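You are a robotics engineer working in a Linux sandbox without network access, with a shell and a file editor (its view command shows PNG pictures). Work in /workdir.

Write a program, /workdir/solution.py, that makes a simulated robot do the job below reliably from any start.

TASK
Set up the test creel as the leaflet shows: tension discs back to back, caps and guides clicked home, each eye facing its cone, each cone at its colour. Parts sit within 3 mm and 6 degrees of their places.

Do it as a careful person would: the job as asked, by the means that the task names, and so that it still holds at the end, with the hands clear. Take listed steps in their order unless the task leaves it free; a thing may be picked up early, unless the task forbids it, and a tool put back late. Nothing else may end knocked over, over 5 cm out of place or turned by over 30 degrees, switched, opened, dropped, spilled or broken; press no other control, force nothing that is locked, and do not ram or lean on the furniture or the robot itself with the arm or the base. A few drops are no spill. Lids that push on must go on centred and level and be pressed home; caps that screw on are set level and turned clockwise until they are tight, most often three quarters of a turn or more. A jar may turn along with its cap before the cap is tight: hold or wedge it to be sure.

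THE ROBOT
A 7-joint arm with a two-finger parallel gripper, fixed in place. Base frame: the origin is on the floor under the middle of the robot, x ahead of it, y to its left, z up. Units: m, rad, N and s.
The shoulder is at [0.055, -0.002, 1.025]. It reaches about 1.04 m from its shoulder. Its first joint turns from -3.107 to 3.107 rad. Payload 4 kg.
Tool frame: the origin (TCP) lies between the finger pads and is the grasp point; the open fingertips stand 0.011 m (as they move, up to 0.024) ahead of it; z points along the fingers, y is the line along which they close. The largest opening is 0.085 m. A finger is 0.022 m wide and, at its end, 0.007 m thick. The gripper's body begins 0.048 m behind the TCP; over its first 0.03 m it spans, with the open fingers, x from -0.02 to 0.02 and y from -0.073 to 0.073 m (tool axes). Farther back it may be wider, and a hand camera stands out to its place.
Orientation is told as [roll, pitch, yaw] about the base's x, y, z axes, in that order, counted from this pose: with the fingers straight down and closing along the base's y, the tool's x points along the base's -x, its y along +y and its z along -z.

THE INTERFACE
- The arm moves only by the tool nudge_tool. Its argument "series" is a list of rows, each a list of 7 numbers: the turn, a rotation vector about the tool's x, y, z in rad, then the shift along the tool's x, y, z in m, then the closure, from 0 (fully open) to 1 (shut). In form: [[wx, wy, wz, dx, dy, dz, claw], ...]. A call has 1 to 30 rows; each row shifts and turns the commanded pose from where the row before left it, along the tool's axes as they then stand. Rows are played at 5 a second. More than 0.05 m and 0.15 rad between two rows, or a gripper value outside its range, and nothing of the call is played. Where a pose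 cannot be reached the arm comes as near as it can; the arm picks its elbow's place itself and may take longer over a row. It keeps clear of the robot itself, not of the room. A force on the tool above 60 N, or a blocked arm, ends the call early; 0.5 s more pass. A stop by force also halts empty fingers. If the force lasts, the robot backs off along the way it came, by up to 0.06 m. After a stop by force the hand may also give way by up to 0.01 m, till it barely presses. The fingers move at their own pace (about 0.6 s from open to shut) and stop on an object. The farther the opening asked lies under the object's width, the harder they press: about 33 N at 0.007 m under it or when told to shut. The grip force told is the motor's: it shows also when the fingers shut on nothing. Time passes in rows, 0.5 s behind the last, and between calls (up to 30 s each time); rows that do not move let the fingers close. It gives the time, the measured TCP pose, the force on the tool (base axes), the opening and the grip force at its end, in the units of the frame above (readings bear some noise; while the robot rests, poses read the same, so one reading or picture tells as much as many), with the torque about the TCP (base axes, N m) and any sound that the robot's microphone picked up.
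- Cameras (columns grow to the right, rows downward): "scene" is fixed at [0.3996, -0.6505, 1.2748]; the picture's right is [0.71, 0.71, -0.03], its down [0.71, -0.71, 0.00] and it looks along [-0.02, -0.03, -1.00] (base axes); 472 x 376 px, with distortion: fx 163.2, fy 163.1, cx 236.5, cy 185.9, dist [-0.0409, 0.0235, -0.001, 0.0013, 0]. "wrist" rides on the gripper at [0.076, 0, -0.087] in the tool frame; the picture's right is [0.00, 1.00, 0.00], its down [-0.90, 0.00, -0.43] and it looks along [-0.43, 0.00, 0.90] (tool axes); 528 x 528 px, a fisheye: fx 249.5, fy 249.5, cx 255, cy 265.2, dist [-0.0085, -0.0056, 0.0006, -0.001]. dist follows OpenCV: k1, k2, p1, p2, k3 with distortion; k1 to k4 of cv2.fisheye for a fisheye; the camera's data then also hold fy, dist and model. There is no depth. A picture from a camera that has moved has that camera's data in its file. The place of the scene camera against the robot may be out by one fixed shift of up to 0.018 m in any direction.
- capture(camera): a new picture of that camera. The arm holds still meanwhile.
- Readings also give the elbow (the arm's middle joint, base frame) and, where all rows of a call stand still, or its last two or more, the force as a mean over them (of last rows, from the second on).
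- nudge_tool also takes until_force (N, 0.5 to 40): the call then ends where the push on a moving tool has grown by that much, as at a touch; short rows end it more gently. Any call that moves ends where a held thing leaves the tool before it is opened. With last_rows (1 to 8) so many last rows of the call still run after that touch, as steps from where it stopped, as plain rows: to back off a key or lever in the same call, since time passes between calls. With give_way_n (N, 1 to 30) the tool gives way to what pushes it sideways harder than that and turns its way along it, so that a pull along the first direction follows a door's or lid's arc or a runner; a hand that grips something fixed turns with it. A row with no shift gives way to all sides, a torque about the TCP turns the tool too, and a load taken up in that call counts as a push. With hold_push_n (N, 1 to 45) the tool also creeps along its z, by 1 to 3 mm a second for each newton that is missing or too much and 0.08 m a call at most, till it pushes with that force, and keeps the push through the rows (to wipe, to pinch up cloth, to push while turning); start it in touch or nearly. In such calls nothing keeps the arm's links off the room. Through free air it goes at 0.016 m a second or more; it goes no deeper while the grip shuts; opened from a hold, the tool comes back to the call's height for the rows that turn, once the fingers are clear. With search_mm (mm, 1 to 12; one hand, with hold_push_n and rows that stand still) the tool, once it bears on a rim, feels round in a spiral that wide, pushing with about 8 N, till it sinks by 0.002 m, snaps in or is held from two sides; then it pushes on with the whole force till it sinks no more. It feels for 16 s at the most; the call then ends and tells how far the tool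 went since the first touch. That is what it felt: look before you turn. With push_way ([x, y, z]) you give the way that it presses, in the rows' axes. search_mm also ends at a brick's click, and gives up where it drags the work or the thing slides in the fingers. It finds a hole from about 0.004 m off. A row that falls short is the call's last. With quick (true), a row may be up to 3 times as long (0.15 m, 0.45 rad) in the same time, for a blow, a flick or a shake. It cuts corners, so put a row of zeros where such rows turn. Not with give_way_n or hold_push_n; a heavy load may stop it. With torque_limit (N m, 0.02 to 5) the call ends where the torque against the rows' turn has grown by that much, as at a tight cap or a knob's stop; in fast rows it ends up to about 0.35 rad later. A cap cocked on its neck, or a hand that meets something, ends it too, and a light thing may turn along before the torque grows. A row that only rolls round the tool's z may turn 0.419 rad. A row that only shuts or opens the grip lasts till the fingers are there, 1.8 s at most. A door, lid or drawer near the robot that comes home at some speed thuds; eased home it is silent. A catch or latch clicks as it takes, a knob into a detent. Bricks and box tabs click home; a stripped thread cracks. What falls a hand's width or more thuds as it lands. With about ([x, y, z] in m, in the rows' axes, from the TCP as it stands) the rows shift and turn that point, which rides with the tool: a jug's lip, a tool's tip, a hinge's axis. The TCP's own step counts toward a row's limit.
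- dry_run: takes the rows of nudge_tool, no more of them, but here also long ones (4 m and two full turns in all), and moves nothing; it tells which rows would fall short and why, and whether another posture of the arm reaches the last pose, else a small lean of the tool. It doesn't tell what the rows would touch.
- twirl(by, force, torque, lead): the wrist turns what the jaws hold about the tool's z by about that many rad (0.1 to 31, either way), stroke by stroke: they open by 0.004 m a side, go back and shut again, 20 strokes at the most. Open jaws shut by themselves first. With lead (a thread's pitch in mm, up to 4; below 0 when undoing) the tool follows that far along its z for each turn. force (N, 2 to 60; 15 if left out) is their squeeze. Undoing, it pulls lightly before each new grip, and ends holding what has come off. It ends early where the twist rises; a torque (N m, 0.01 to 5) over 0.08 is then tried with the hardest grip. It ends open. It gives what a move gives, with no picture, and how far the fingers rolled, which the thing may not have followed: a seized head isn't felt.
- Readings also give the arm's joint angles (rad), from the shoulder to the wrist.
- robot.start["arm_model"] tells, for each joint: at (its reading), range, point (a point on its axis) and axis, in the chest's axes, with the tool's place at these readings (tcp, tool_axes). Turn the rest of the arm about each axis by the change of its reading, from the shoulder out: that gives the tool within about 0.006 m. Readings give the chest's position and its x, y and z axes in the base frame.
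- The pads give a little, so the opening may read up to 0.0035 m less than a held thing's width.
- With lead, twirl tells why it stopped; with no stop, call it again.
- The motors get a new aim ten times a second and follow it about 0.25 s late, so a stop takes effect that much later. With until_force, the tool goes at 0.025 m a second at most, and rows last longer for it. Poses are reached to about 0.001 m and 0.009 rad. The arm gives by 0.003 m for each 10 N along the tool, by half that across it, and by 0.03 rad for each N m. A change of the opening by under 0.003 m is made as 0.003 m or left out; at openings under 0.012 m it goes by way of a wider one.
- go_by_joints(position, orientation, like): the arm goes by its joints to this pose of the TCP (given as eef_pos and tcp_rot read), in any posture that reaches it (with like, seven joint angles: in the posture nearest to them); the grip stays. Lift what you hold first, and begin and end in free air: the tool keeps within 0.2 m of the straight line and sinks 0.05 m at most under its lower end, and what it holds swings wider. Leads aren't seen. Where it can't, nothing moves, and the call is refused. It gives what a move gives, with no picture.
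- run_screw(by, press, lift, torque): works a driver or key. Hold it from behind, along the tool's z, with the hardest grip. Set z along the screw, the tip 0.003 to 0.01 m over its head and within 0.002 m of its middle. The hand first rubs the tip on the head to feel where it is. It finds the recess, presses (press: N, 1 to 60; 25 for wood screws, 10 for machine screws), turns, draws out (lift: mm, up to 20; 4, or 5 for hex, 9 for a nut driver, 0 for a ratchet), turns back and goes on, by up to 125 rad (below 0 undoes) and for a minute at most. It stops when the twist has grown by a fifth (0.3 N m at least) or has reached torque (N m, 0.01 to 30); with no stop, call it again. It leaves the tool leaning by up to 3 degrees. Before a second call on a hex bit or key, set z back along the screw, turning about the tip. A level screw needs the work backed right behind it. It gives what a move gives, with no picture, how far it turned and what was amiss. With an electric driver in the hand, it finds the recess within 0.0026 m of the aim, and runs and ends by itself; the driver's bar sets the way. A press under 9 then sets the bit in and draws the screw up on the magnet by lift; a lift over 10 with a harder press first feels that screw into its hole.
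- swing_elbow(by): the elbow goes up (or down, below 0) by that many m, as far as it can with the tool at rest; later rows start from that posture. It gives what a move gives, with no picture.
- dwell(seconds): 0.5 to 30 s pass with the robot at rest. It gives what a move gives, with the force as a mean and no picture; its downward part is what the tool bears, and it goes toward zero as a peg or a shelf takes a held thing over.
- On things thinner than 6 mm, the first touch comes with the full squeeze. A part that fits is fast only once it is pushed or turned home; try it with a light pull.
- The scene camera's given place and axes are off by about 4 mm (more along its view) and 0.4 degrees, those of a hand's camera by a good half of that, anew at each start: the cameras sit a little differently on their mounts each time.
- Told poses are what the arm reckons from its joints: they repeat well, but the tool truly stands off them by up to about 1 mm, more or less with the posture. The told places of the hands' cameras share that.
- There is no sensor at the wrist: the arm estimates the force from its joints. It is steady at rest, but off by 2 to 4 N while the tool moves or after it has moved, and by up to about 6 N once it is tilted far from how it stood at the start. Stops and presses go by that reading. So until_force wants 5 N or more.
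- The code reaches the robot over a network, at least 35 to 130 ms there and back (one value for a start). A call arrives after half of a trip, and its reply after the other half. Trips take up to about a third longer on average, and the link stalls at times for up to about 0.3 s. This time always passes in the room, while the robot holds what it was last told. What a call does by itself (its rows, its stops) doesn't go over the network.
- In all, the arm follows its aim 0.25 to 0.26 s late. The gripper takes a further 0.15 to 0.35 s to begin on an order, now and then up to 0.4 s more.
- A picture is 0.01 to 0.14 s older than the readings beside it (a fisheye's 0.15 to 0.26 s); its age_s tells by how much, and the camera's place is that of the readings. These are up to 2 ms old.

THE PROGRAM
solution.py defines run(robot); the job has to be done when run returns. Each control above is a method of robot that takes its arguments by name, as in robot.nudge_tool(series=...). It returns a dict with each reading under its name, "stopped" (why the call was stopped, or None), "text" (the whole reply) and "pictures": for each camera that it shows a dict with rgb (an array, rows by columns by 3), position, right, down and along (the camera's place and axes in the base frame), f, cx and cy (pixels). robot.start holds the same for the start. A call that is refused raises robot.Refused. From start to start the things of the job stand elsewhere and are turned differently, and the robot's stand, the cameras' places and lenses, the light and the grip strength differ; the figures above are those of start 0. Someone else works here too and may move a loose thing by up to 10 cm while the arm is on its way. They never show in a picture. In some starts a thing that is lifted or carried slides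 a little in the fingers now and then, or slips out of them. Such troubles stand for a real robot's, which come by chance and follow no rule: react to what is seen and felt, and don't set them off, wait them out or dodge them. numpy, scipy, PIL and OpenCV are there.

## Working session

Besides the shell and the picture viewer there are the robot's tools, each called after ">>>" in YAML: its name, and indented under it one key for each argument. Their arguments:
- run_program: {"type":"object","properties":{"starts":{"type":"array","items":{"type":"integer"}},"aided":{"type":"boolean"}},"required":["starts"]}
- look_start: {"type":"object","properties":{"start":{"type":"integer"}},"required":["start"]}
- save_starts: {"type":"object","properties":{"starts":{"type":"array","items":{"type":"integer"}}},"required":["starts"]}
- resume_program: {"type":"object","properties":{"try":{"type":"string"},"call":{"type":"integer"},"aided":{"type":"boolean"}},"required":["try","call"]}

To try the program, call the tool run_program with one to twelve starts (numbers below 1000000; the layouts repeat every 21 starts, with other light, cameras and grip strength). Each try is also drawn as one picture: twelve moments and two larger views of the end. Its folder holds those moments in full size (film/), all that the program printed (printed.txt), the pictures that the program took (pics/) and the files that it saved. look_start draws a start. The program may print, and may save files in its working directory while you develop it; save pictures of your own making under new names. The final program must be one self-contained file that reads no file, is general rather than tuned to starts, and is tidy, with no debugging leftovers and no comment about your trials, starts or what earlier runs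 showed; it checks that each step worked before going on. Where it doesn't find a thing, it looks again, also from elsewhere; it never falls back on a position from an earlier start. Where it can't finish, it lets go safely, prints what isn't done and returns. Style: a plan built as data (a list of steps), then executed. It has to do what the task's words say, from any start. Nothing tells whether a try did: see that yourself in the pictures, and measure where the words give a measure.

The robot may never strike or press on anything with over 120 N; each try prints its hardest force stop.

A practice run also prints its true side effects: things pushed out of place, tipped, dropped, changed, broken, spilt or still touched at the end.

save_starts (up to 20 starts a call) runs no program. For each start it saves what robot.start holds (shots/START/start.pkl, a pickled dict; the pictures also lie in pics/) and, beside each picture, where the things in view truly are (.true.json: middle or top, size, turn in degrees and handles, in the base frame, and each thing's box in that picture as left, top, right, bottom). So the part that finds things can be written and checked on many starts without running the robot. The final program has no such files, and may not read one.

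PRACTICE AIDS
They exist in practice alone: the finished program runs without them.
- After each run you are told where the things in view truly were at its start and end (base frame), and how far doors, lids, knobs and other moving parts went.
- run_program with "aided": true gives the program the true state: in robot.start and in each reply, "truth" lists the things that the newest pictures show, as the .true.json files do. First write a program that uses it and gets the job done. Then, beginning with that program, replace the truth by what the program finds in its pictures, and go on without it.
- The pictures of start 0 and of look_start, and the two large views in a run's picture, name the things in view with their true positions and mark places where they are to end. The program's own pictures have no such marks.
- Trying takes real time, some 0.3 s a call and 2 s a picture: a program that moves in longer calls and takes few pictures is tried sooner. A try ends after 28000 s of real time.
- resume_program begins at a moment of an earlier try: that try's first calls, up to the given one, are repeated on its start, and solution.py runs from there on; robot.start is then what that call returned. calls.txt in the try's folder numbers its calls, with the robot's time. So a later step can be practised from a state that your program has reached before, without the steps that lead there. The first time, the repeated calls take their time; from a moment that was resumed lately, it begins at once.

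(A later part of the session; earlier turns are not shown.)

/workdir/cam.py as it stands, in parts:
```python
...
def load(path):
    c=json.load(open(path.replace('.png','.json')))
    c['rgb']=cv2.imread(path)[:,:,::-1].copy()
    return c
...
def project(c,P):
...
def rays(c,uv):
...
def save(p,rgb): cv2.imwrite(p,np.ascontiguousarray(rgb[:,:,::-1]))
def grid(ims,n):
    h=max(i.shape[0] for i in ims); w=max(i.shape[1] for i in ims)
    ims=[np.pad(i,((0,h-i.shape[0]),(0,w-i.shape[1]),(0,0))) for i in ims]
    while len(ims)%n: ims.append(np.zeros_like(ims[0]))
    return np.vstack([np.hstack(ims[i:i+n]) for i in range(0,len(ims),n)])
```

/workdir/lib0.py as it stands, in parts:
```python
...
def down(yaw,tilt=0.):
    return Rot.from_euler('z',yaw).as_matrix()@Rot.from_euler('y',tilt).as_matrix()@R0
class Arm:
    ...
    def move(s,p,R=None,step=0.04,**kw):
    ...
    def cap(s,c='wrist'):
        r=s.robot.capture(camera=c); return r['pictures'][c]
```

View /workdir/v/a.png

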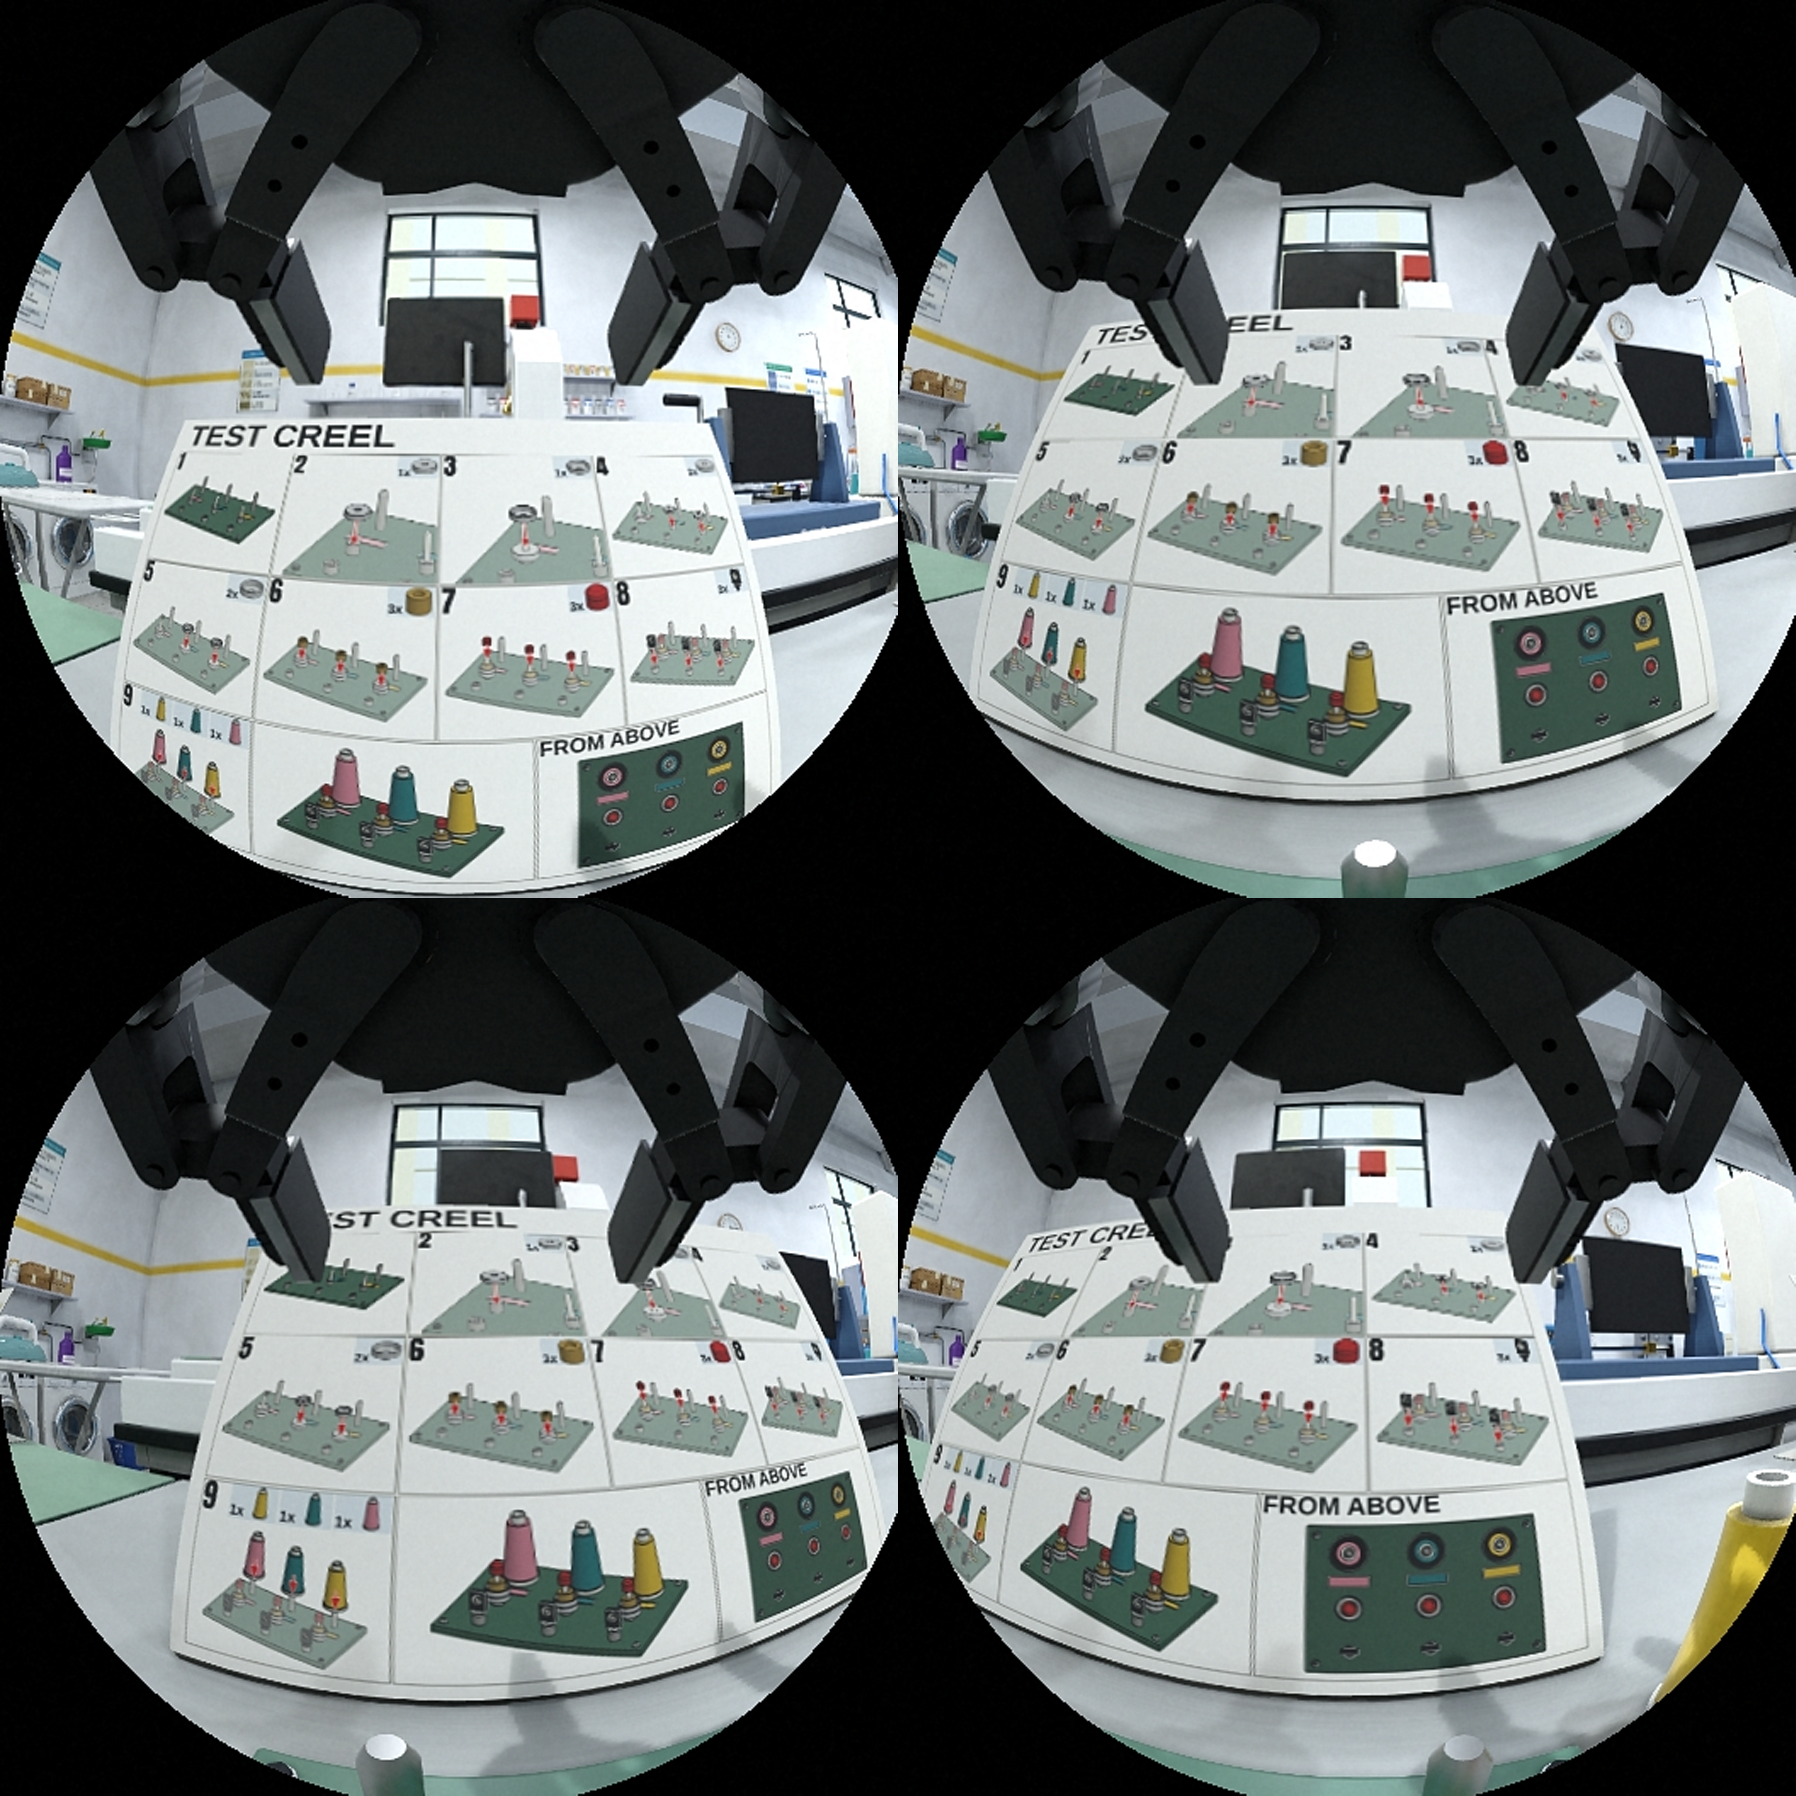

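View /workdir/v/b.png

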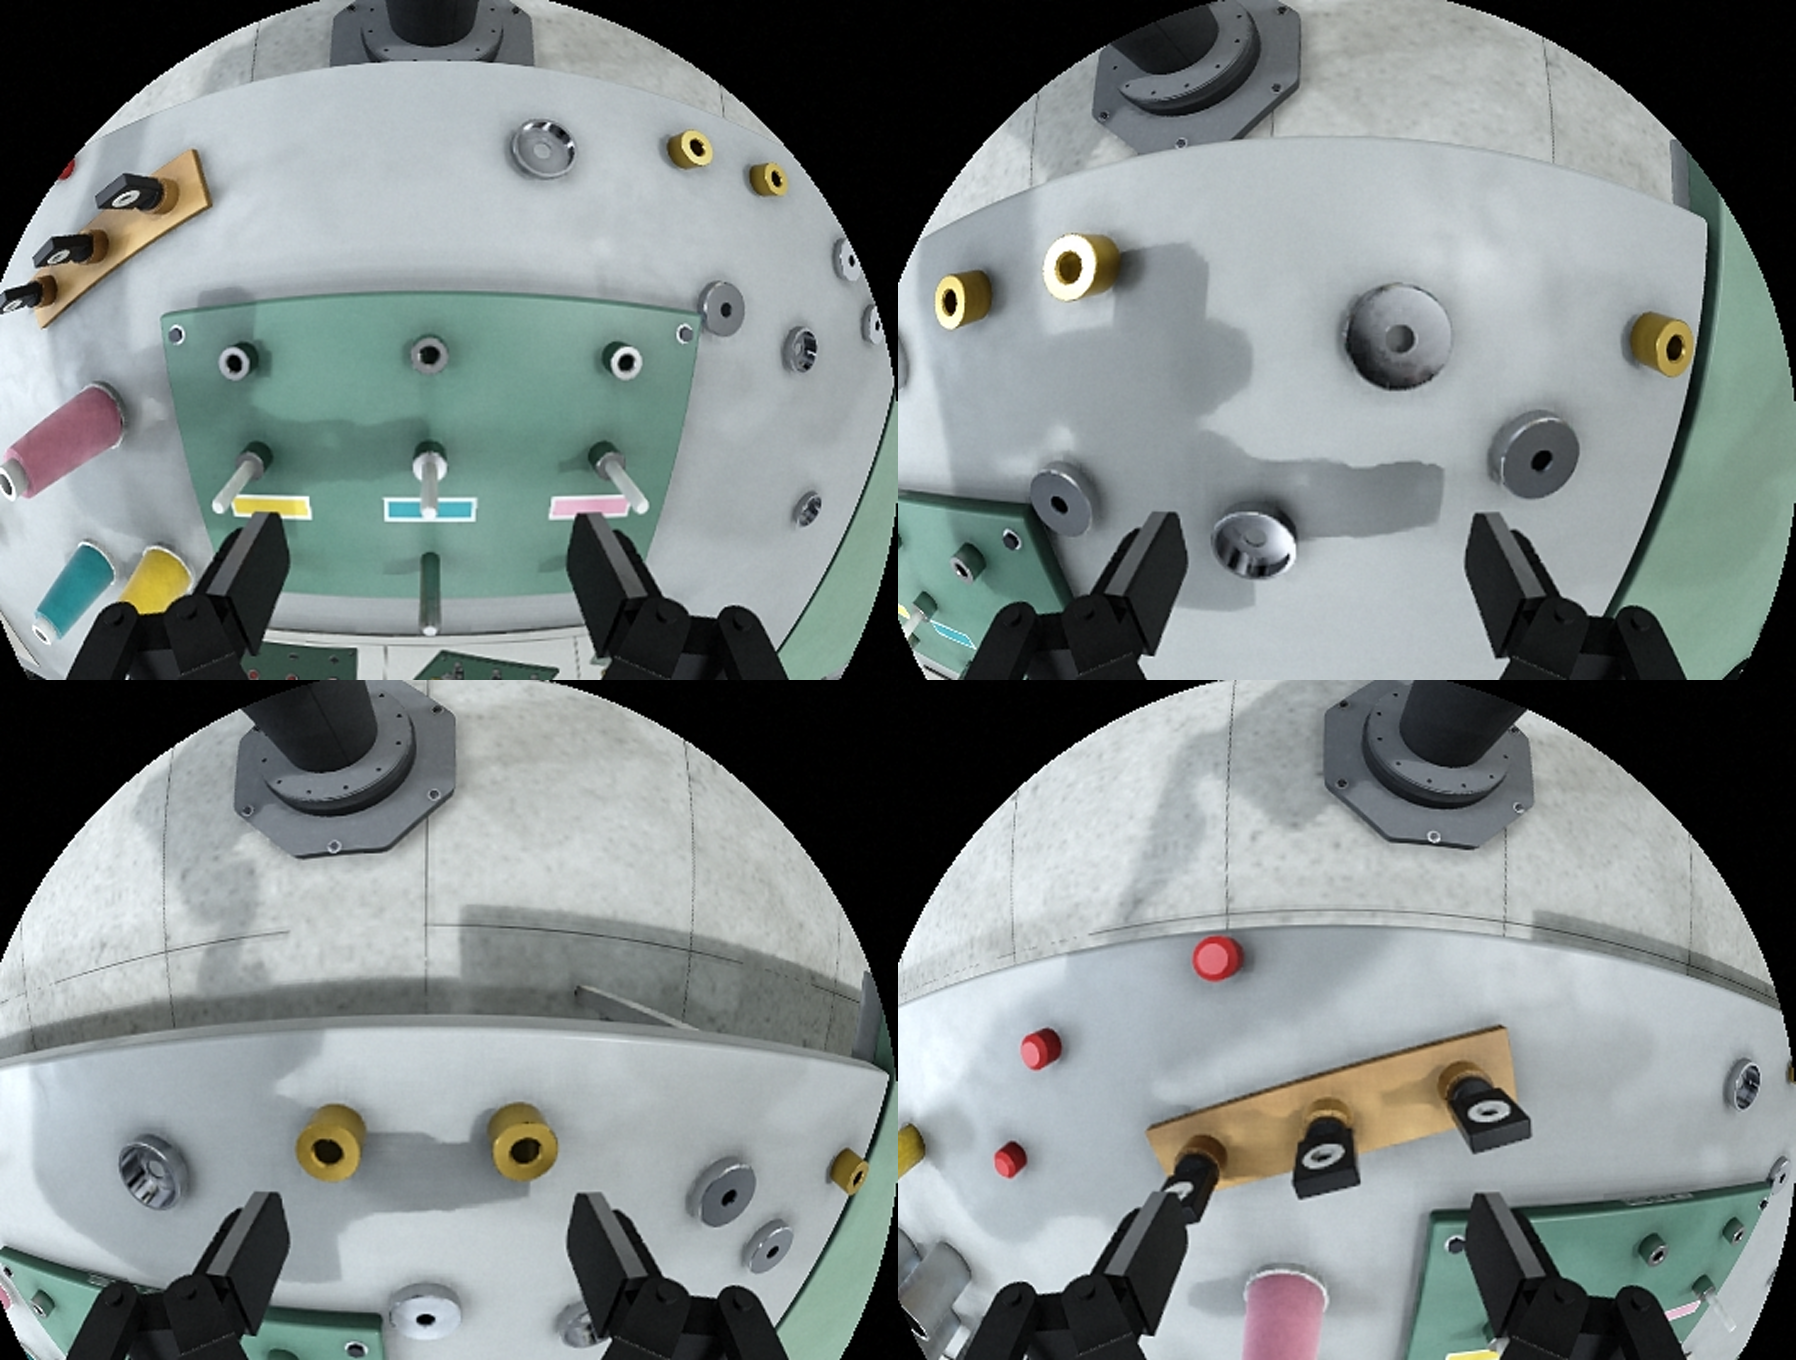

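```bash
cd /workdir; cat >> cam.py <<'E'
def tri(obs):
    A=np.zeros((3,3)); b=np.zeros(3)
    for c,uv in obs:
        d=rays(c,np.array(uv,float)); M=np.eye(3)-np.outer(d,d); A+=M; b+=M@np.array(c['position'])
    P=np.linalg.solve(A,b)
    return P,max(np.linalg.norm(project(c,P)-uv) for c,uv in obs)
def planeview(c,o,u,v,w,h,res):
    a,b=np.meshgrid(np.arange(-w/2,w/2,res),np.arange(h/2,-h/2,-res))
    uv=project(c,np.array(o)+a[...,None]*np.array(u)+b[...,None]*np.array(v)).astype(np.float32)
    return cv2.remap(c['rgb'],uv[...,0],uv[...,1],cv2.INTER_CUBIC)
E
python3 -c "
from cam import *
d='runs/004_start0/pics/'
a,b=load(d+'009_wrist.png'),load(d+'007_wrist.png')
s=cv2.SIFT_create()
ka,da=s.detectAndCompute(a['rgb'],None);kb,db=s.detectAndCompute(b['rgb'],None)
P=[]
for m,n in cv2.BFMatcher().knnMatch(da,db,k=2):
    if m.distance<.7*n.distance:
        p,e=tri([(a,ka[m.queryIdx].pt),(b,kb[m.trainIdx].pt)])
        if e<1.5 and np.linalg.norm(p-[.68,-.68,.88])<.25: P.append(p)
P=np.array(P);print(len(P))
for i in range(4):
  m=P.mean(0);n=np.linalg.svd(P-m)[2][2];r=(P-m)@n;P=P[abs(r)<2*r.std()]
print(m,n,r.std(),P.min(0),P.max(0))
c=load(d+'005_wrist.png')
for uv in [(527-185/1.7,527-422/1.7),(527-718/1.7,527-428/1.7),(527-440/1.7,527-888/1.7)]:
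    dd=rays(c,np.array(uv));p=np.array(c['position']);print(p+dd*((m-p)@n)/(dd@n))
"
```

```text
125
[ 0.64712476 -0.58859288  0.8361622 ] [-0.62869472  0.58903675  0.50771907] 0.0006908249086267537 [ 0.4978601  -0.77568046  0.75691096] [ 0.79927355 -0.46117048  0.93441841]
[ 0.83941481 -0.52504455  1.00054333]
[ 0.54897126 -0.83319079  0.99839477]
[ 0.59063864 -0.57433816  0.74967918]
```

```bash
cd /workdir; cat lib0.py > solution.py; cat >> solution.py <<'E'
def run(robot):
    a=Arm(robot)
    m=np.array([0.647,-0.5886,0.836]); n=np.array([-0.6287,0.589,0.5077])
    y=np.arctan2(-n[1],-n[0]); u=np.cross([0,0,1],n); u/=np.linalg.norm(u); v=np.cross(n,u)
    top=np.array([0.694,-0.679,0.9995])
    R=down(y,-np.arccos(n[2]))
    a.move([0.5,-0.5,1.05],R)
    for (s,t) in [(-.05,.07),(.05,.07),(.15,.07),(.15,.15),(0,.15),(-.15,.15),(-.14,.215),(-.02,.215),(.13,.215)]:
        a.move(top+u*s-v*(t-.076)+n*.035,R); a.cap()
    y=-np.pi/4
    a.move([0.45,-0.45,0.95],down(y))
    a.move([0.40,-0.40,0.84],down(y,-0.5)); a.cap()
    a.move([0.385,-0.385,0.785],down(y,-0.5)); a.cap()
    a.move([0.385,-0.385,0.86],down(y))
    for d in (0.45,0.49,0.53,0.56):
        a.move([d,-d,0.86],down(y)); a.cap()
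    a.move([.45,-.45,0.92],down(y))
    a.move([0.2,-0.5,0.92],down(-0.49))
    a.move([0.205,-0.506,0.82],down(-0.49,-0.5)); a.cap()
    a.move([0.175,-0.49,0.795],down(-0.49,-0.65)); a.cap()
    a.move([0.2,-0.5,0.95],down(-0.49))
    a.move([0.223,-0.516,0.95],down(1.0))
    a.move([0.223,-0.516,0.95],down(2.65))
    a.move([0.223,-0.516,0.83],down(2.65)); a.cap()
    a.move([0.223,-0.516,0.95],down(2.65))
    a.move([0.223,-0.516,0.95],down(1.0))
    a.move([0.22,-0.66,0.95],down(0.4))
    a.move([0.22,-0.66,0.80],down(0.4,-0.5)); a.cap()
    a.move([0.22,-0.66,0.95],down(0.4))
    a.move([0.55,-0.17,0.95],down(0.))
    a.move([0.55,-0.137,0.78],down(0.,-0.6)); a.cap()
    a.move([0.57,-0.23,0.785],down(0.,-0.55)); a.cap()
    a.move([0.676,-0.23,0.78],down(0.)); a.cap()
E
```

```text
(no output)
```

>>> run_program:
  starts: [0]

```text
start 0: the program ran to its end; ended at 72 s after 57 calls; force stops 0; side effects: none; picture: runs/005_start0/film.png
truly, at the start (base frame, m): tension disc middle [0.649, -0.127, 0.744], turned -124.0 degrees; tension disc middle [0.75, -0.273, 0.744], turned -154.0 degrees; tension weight middle [0.44, -0.236, 0.748], turned -168.0 degrees; pink sample cone middle [0.287, -0.615, 0.792], turned -34.0 degrees; tension disc middle [0.579, -0.137, 0.744], turned -124.0 degrees; tension disc middle [0.6, -0.23, 0.744], turned 33.0 degrees; tension weight middle [0.648, -0.058, 0.748], turned -58.0 degrees; teal sample cone middle [0.333, -0.769, 0.792], turned 169.0 degrees; tension disc middle [0.528, -0.279, 0.744], turned -165.0 degrees; tension disc middle [0.391, -0.309, 0.744], turned -19.0 degrees; tension weight middle [0.485, -0.19, 0.748], turned -97.0 degrees; yellow sample cone middle [0.394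, -0.697, 0.792], turned 135.0 degrees; post cap middle [0.143, -0.496, 0.748], turned -50.0 degrees; eye guide middle [0.252, -0.463, 0.774], turned -118.0 degrees; post cap middle [0.109, -0.665, 0.748], turned -179.0 degrees; eye guide middle [0.223, -0.516, 0.774], turned -118.0 degrees
truly, at the end (base frame, m): tension disc middle [0.649, -0.127, 0.744], turned -124.0 degrees; tension disc middle [0.75, -0.273, 0.744], turned -154.0 degrees; tension weight middle [0.44, -0.236, 0.748], turned -168.0 degrees; pink sample cone middle [0.287, -0.615, 0.792], turned -34.0 degrees; tension disc middle [0.579, -0.137, 0.744], turned -124.0 degrees; tension disc middle [0.6, -0.23, 0.744], turned 33.0 degrees; tension weight middle [0.648, -0.058, 0.748], turned -58.0 degrees; teal sample cone middle [0.333, -0.769, 0.792], turned 169.0 degrees; tension disc middle [0.528, -0.279, 0.744], turned -165.0 degrees; tension disc middle [0.391, -0.309, 0.744], turned -19.0 degrees; tension weight middle [0.485, -0.19, 0.748], turned -97.0 degrees; yellow sample cone middle [0.394, -0.697, 0.792], turned 135.0 degrees; post cap middle [0.143, -0.496, 0.748], turned -50.0 degrees; eye guide middle [0.252, -0.463, 0.774], turned -118.0 degrees; post cap middle [0.109, -0.665, 0.748], turned -179.0 degrees; eye guide middle [0.223, -0.516, 0.774], turned -118.0 degrees
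0.001  0.001  0.0018] None F [1.5, 2.7, -0.1] w 0.0852 t 39.9 [-1.204, 0.714, 0.497, 1.895, -1.267, 0.794, -1.045] []
move [ 0.175 -0.49   0.795] err [-0.1 -0.1 -0.5] rot [-0.001  0.001 -0.008] None F [1.6, 1.0, 0.2] w 0.0852 t 41.1 [-1.517, 0.759, 0.258, 2.014, -1.482, 0.777, -0.614] []
move [ 0.2  -0.5   0.95] err [-0.8 -0.1  0.9] rot [-0.002 -0.002  0.007] None F [1.2, -0.2, -0.7] w 0.0852 t 43.3 [-0.759, 0.726, 1.007, 1.408, -0.616, 1.34, -1.848] []
move [ 0.223 -0.516  0.95 ] err [ 0.4  0.3 -0.3] rot [-0.002 -0.002 -0.004] None F [1.7, -0.1, -0.5] w 0.0852 t 46.0 [-0.929, 0.672, 0.623, 1.311, -0.387, 1.281, -0.581] []
move [ 0.223 -0.516  0.95 ] err [ 0.9  0.3 -1.8] rot [-0.003 -0.002 -0.003] None F [1.6, -0.3, -1.3] w 0.0852 t 49.8 [-1.141, 0.625, 0.216, 1.307, -0.131, 1.222, 0.874] []
move [ 0.223 -0.516  0.83 ] err [0.2 0.  0.4] rot [-0.002  0.004  0.006] None F [1.1, 0.2, 0.7] w 0.0852 t 50.9 [-1.155, 0.761, 0.192, 1.468, -0.166, 0.925, 0.899] []
move [ 0.223 -0.516  0.95 ] err [-0.4 -0.7  0.1] rot [ 0.002  0.003 -0.004] None F [-0.1, 0.0, -0.4] w 0.0852 t 52.2 [-1.155, 0.625, 0.208, 1.3, -0.134, 1.229, 0.881] []
move [ 0.223 -0.516  0.95 ] err [ 0.1  0.2 -0.2] rot [ 0.002  0.002 -0.002] None F [0.8, -0.5, 0.1] w 0.0852 t 55.2 [-0.934, 0.665, 0.607, 1.318, -0.377, 1.271, -0.59] []
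move [ 0.22 -0.66  0.95] err [-0.1  0.1  0.2] rot [-0.005  0.001  0.007] None F [0.2, 0.7, -0.3] w 0.0852 t 57.6 [-1.211, 1.08, 0.663, 0.429, -0.578, 1.716, -1.276] []
move [ 0.22 -0.66  0.8 ] err [-0.1  0.6  0.9] rot [ 0.0016  0.001  -0.0061] None F [0.5, 0.7, 0.4] w 0.0852 t 59.1 [-1.464, 1.323, 0.4, 0.445, -0.838, 1.639, -1.079] []
move [ 0.22 -0.66  0.95] err [-0.4 -1.1 -0.6] rot [ 0.    -0.002  0.005] None F [0.6, 0.1, -1.1] w 0.0852 t 60.5 [-1.208, 1.079, 0.682, 0.442, -0.597, 1.705, -1.264] []
move [ 0.55 -0.17  0.95] err [-1.9  0.5  1. ] rot [-0.002  0.    -0.005] None F [0.5, -0.1, -0.5] w 0.0852 t 64.9 [0.148, 0.674, 0.869, 1.414, -0.52, 1.293, -2.381] []
move [ 0.55  -0.137  0.78 ] err [0.1 1.3 0.5] rot [-0.0033  0.005   0.0025] None F [-0.2, 1.1, -0.5] w 0.0852 t 68.2 [0.117, 0.836, 0.749, 2.225, -2.086, 0.805, -0.862] []
move [ 0.57  -0.23   0.785] err [-0.3 -0.1 -0.1] rot [-0.003  -0.003   0.0017] None F [0.5, 1.2, 0.0] w 0.0852 t 69.4 [-0.098, 0.862, 0.737, 1.984, -1.761, 0.798, -1.072] []
move [ 0.676 -0.23   0.78 ] err [-0.2 -0.8 -0.4] rot [0.008 0.003 0.003] None F [0.5, -0.3, -0.5] w 0.0852 t 71.7 [0.003, 1.253, 1.077, 0.944, -1.007, 1.384, -2.339] []
```

```bash
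cd /workdir; python3 -c "
from cam import *
import glob
fs=sorted(glob.glob('runs/005_start0/pics/*_wrist.png'))[1:]
print(fs)
cs=[load(f) for f in fs]
m=np.array([0.647,-0.5886,0.836]); n=np.array([-0.6287,0.589,0.5077])
u=np.cross([0,0,1],n); u/=np.linalg.norm(u); v=np.cross(n,u)
top=np.array([0.694,-0.679,0.9995])
ims=[planeview(c,top+u*s-v*(t+(.03 if t>.2 else 0)),u,v,.15,.1,.00025) for c,(s,t) in zip(cs,[(-.05,.07),(.05,.07),(.15,.07),(.15,.15),(0,.15),(-.15,.15),(-.14,.215),(-.02,.215),(.13,.215)])]
save('v/a.png',grid(ims,3))
save('v/b.png',grid([c['rgb'][:400] for c in [cs[i] for i in (9,10,13,15,16,17,18,19,20)]],3))
"
```

```text
['runs/005_start0/pics/004_wrist.png', 'runs/005_start0/pics/006_wrist.png', 'runs/005_start0/pics/008_wrist.png', 'runs/005_start0/pics/010_wrist.png', 'runs/005_start0/pics/013_wrist.png', 'runs/005_start0/pics/015_wrist.png', 'runs/005_start0/pics/017_wrist.png', 'runs/005_start0/pics/020_wrist.png', 'runs/005_start0/pics/022_wrist.png', 'runs/005_start0/pics/026_wrist.png', 'runs/005_start0/pics/028_wrist.png', 'runs/005_start0/pics/032_wrist.png', 'runs/005_start0/pics/034_wrist.png', 'runs/005_start0/pics/036_wrist.png', 'runs/005_start0/pics/038_wrist.png', 'runs/005_start0/pics/043_wrist.png', 'runs/005_start0/pics/046_wrist.png', 'runs/005_start0/pics/052_wrist.png', 'runs/005_start0/pics/058_wrist.png', 'runs/005_start0/pics/064_wrist.png', 'runs/005_start0/pics/066_wrist.png', 'runs/005_start0/pics/068_wrist.png']
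```

View /workdir/v/a.png

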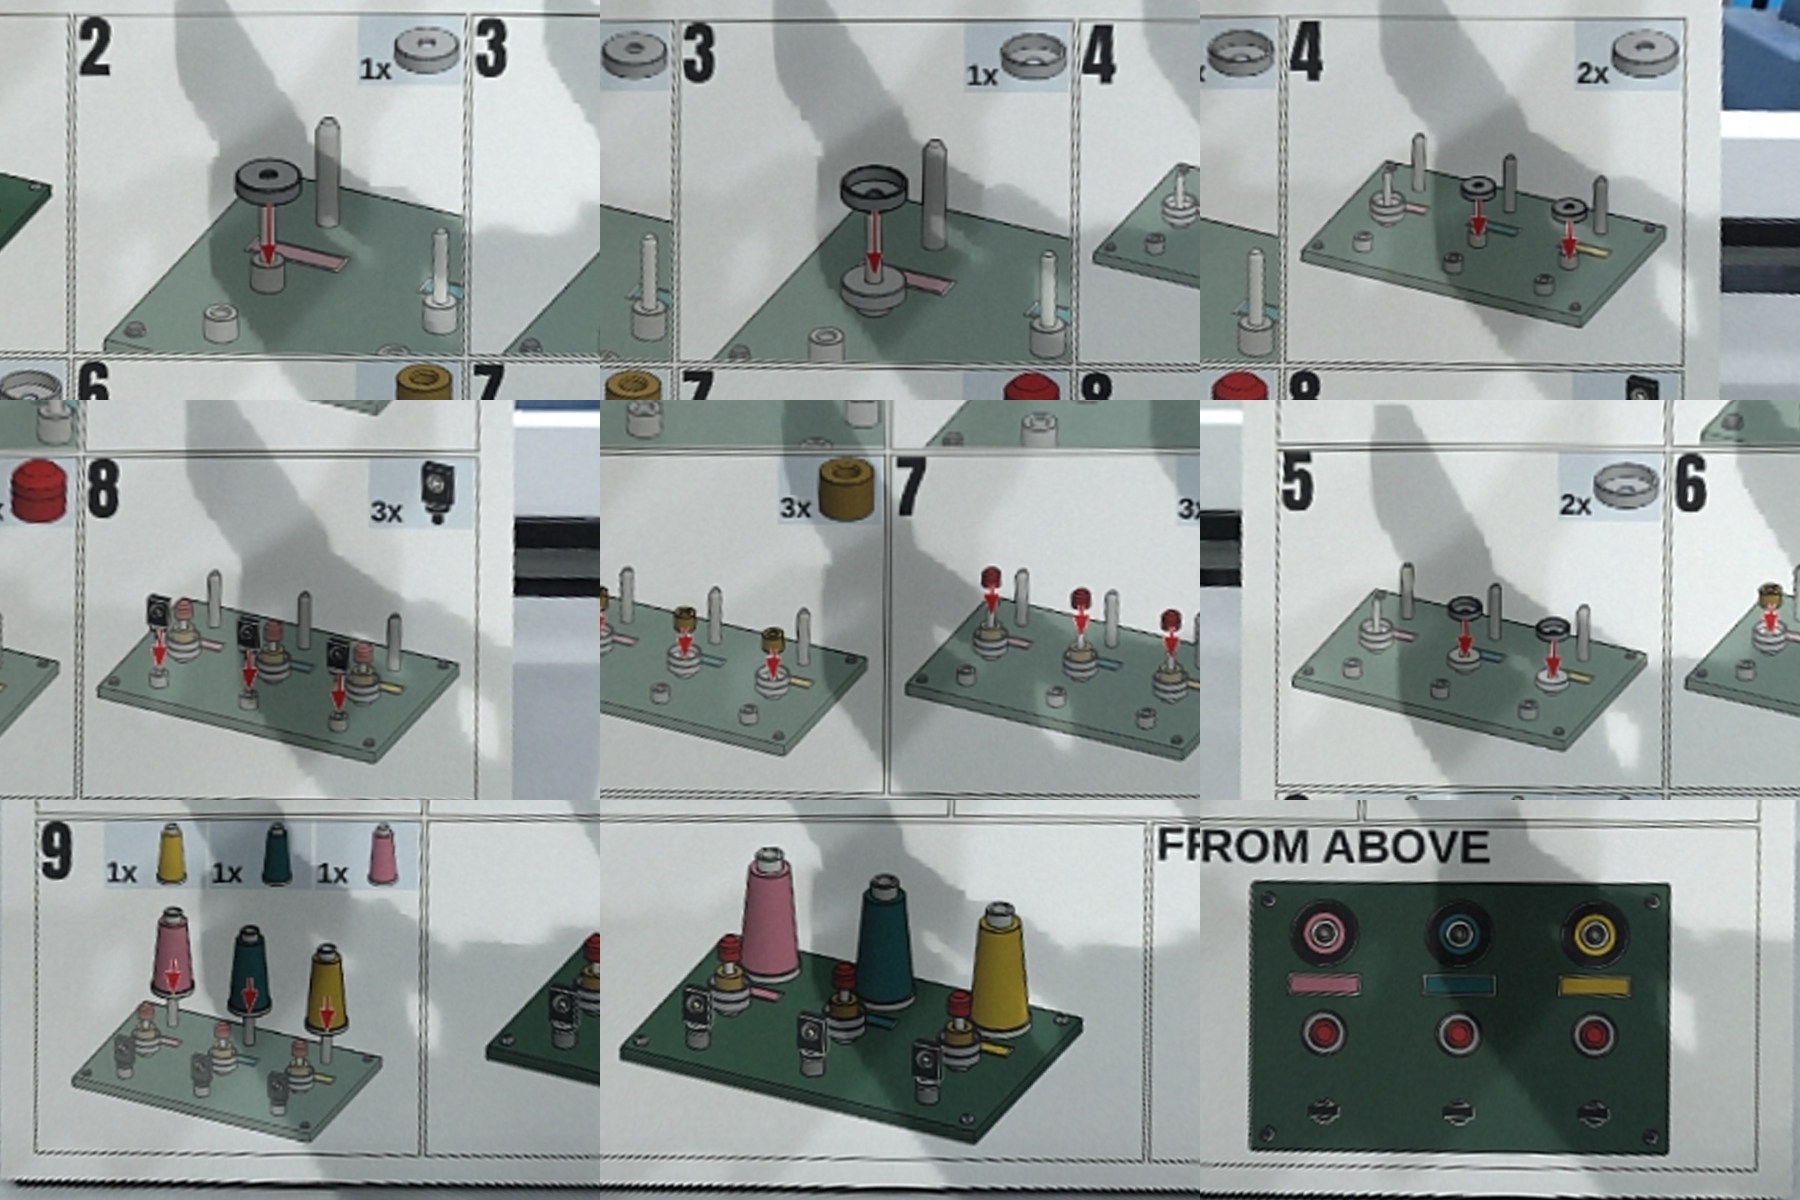

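View /workdir/v/b.png

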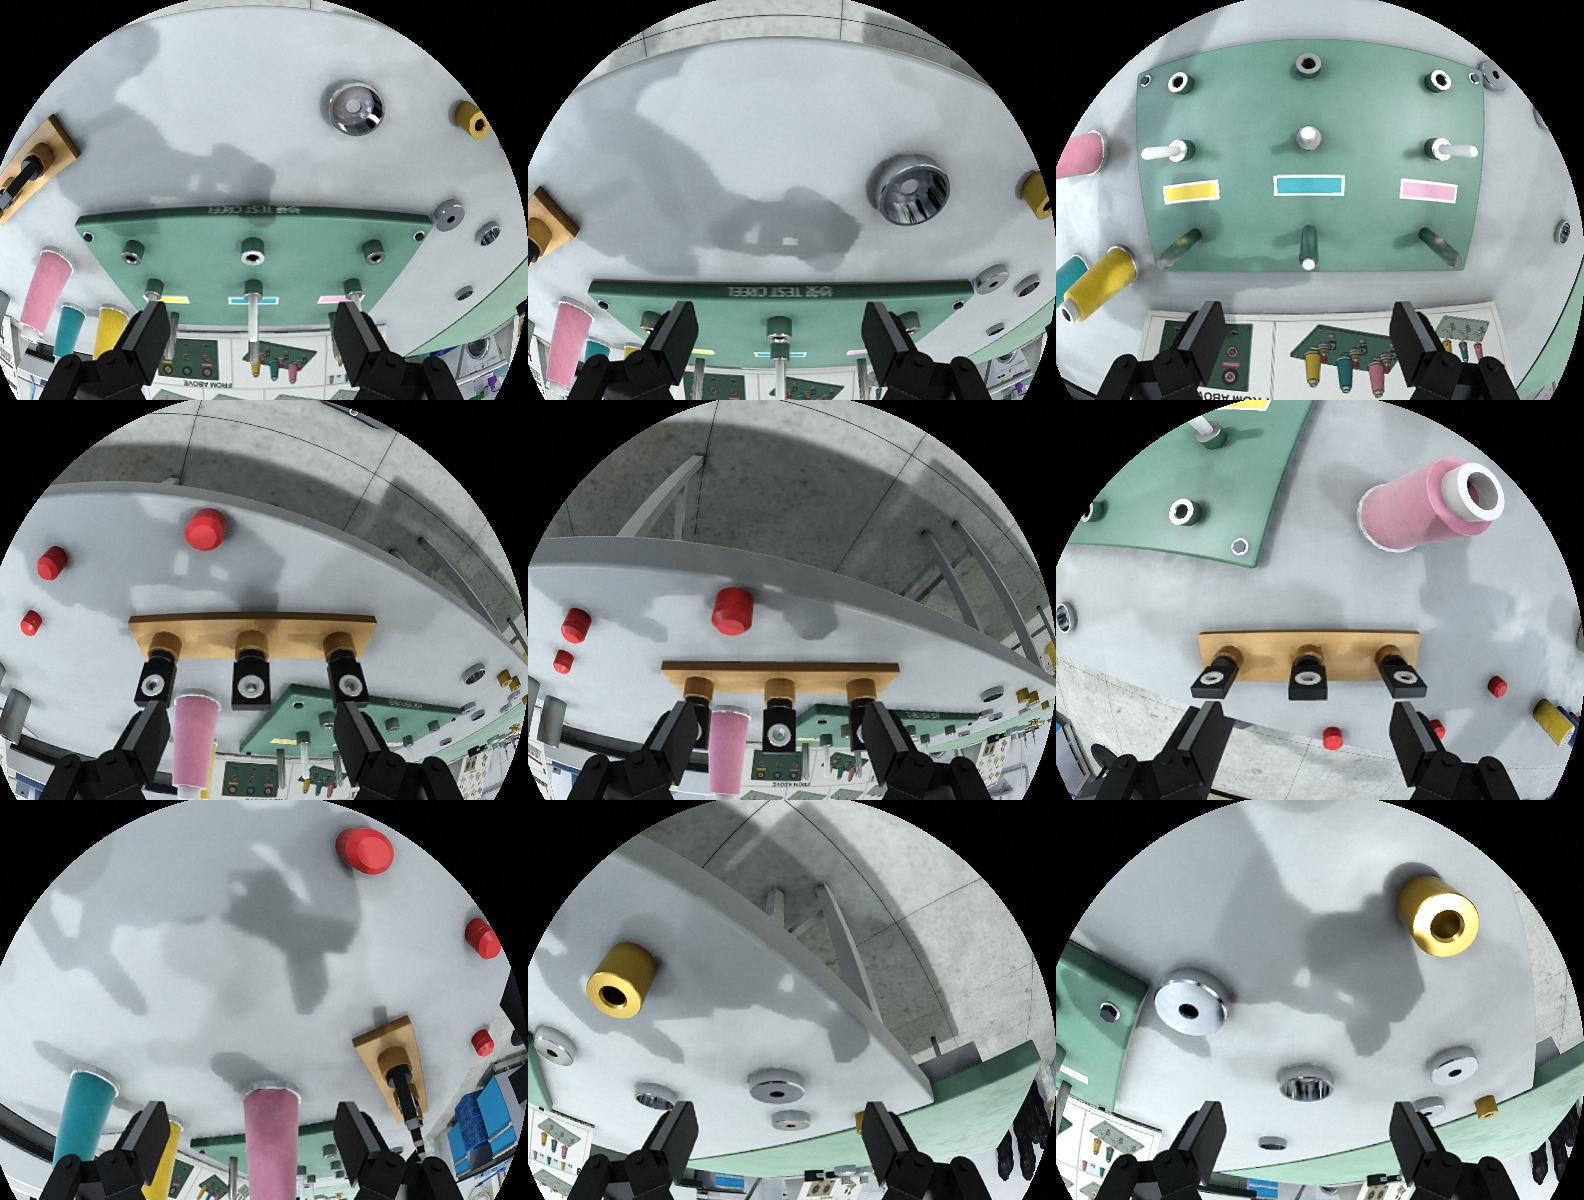

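```bash
cd /workdir; python3 -c "
from cam import *
d='runs/005_start0/pics/'
L=lambda i:load(d+f'{i:03d}_wrist.png')
u=np.array([1,1,0])/2**.5; v=np.array([-1,1,0])/2**.5; z=np.array([0,0,1.])
def gr(o,res,step=0.01):
    o=o.copy();h,w=o.shape[:2]
    for x in np.arange(w/2%(step/res),w,step/res):
        for y in np.arange(h/2%(step/res),h,step/res): cv2.circle(o,(int(round(x)),int(round(y))),1,(255,0,255),-1)
    cv2.circle(o,(w//2,h//2),4,(255,0,0),1)
    return o
ims=[gr(planeview(L(i),[.48,-.48,.752],u,v,.36,.24,.0004),.0004) for i in (32,34,36,38)]
save('v/a.png',grid(ims,2))
g=np.array([np.cos(np.radians(-118)),np.sin(np.radians(-118)),0])
ims=[gr(planeview(L(i),[.223,-.516,.77],g,z,.06,.08,.00015),.00015) for i in (43,46,52)]
ims+=[gr(planeview(L(46),[.143,-.496,.75],g,z,.06,.08,.00015),.00015)]
ims+=[gr(planeview(L(i),[.287,-.615,.79],g,z,.12,.16,.0003),.0003) for i in (43,46)]
ims+=[gr(planeview(L(i),[.48,-.48,.79],-u,z,.12,.16,.0003),.0003) for i in (26,28)]
save('v/b.png',grid(ims,4))
"
```

```text
(no output)
```

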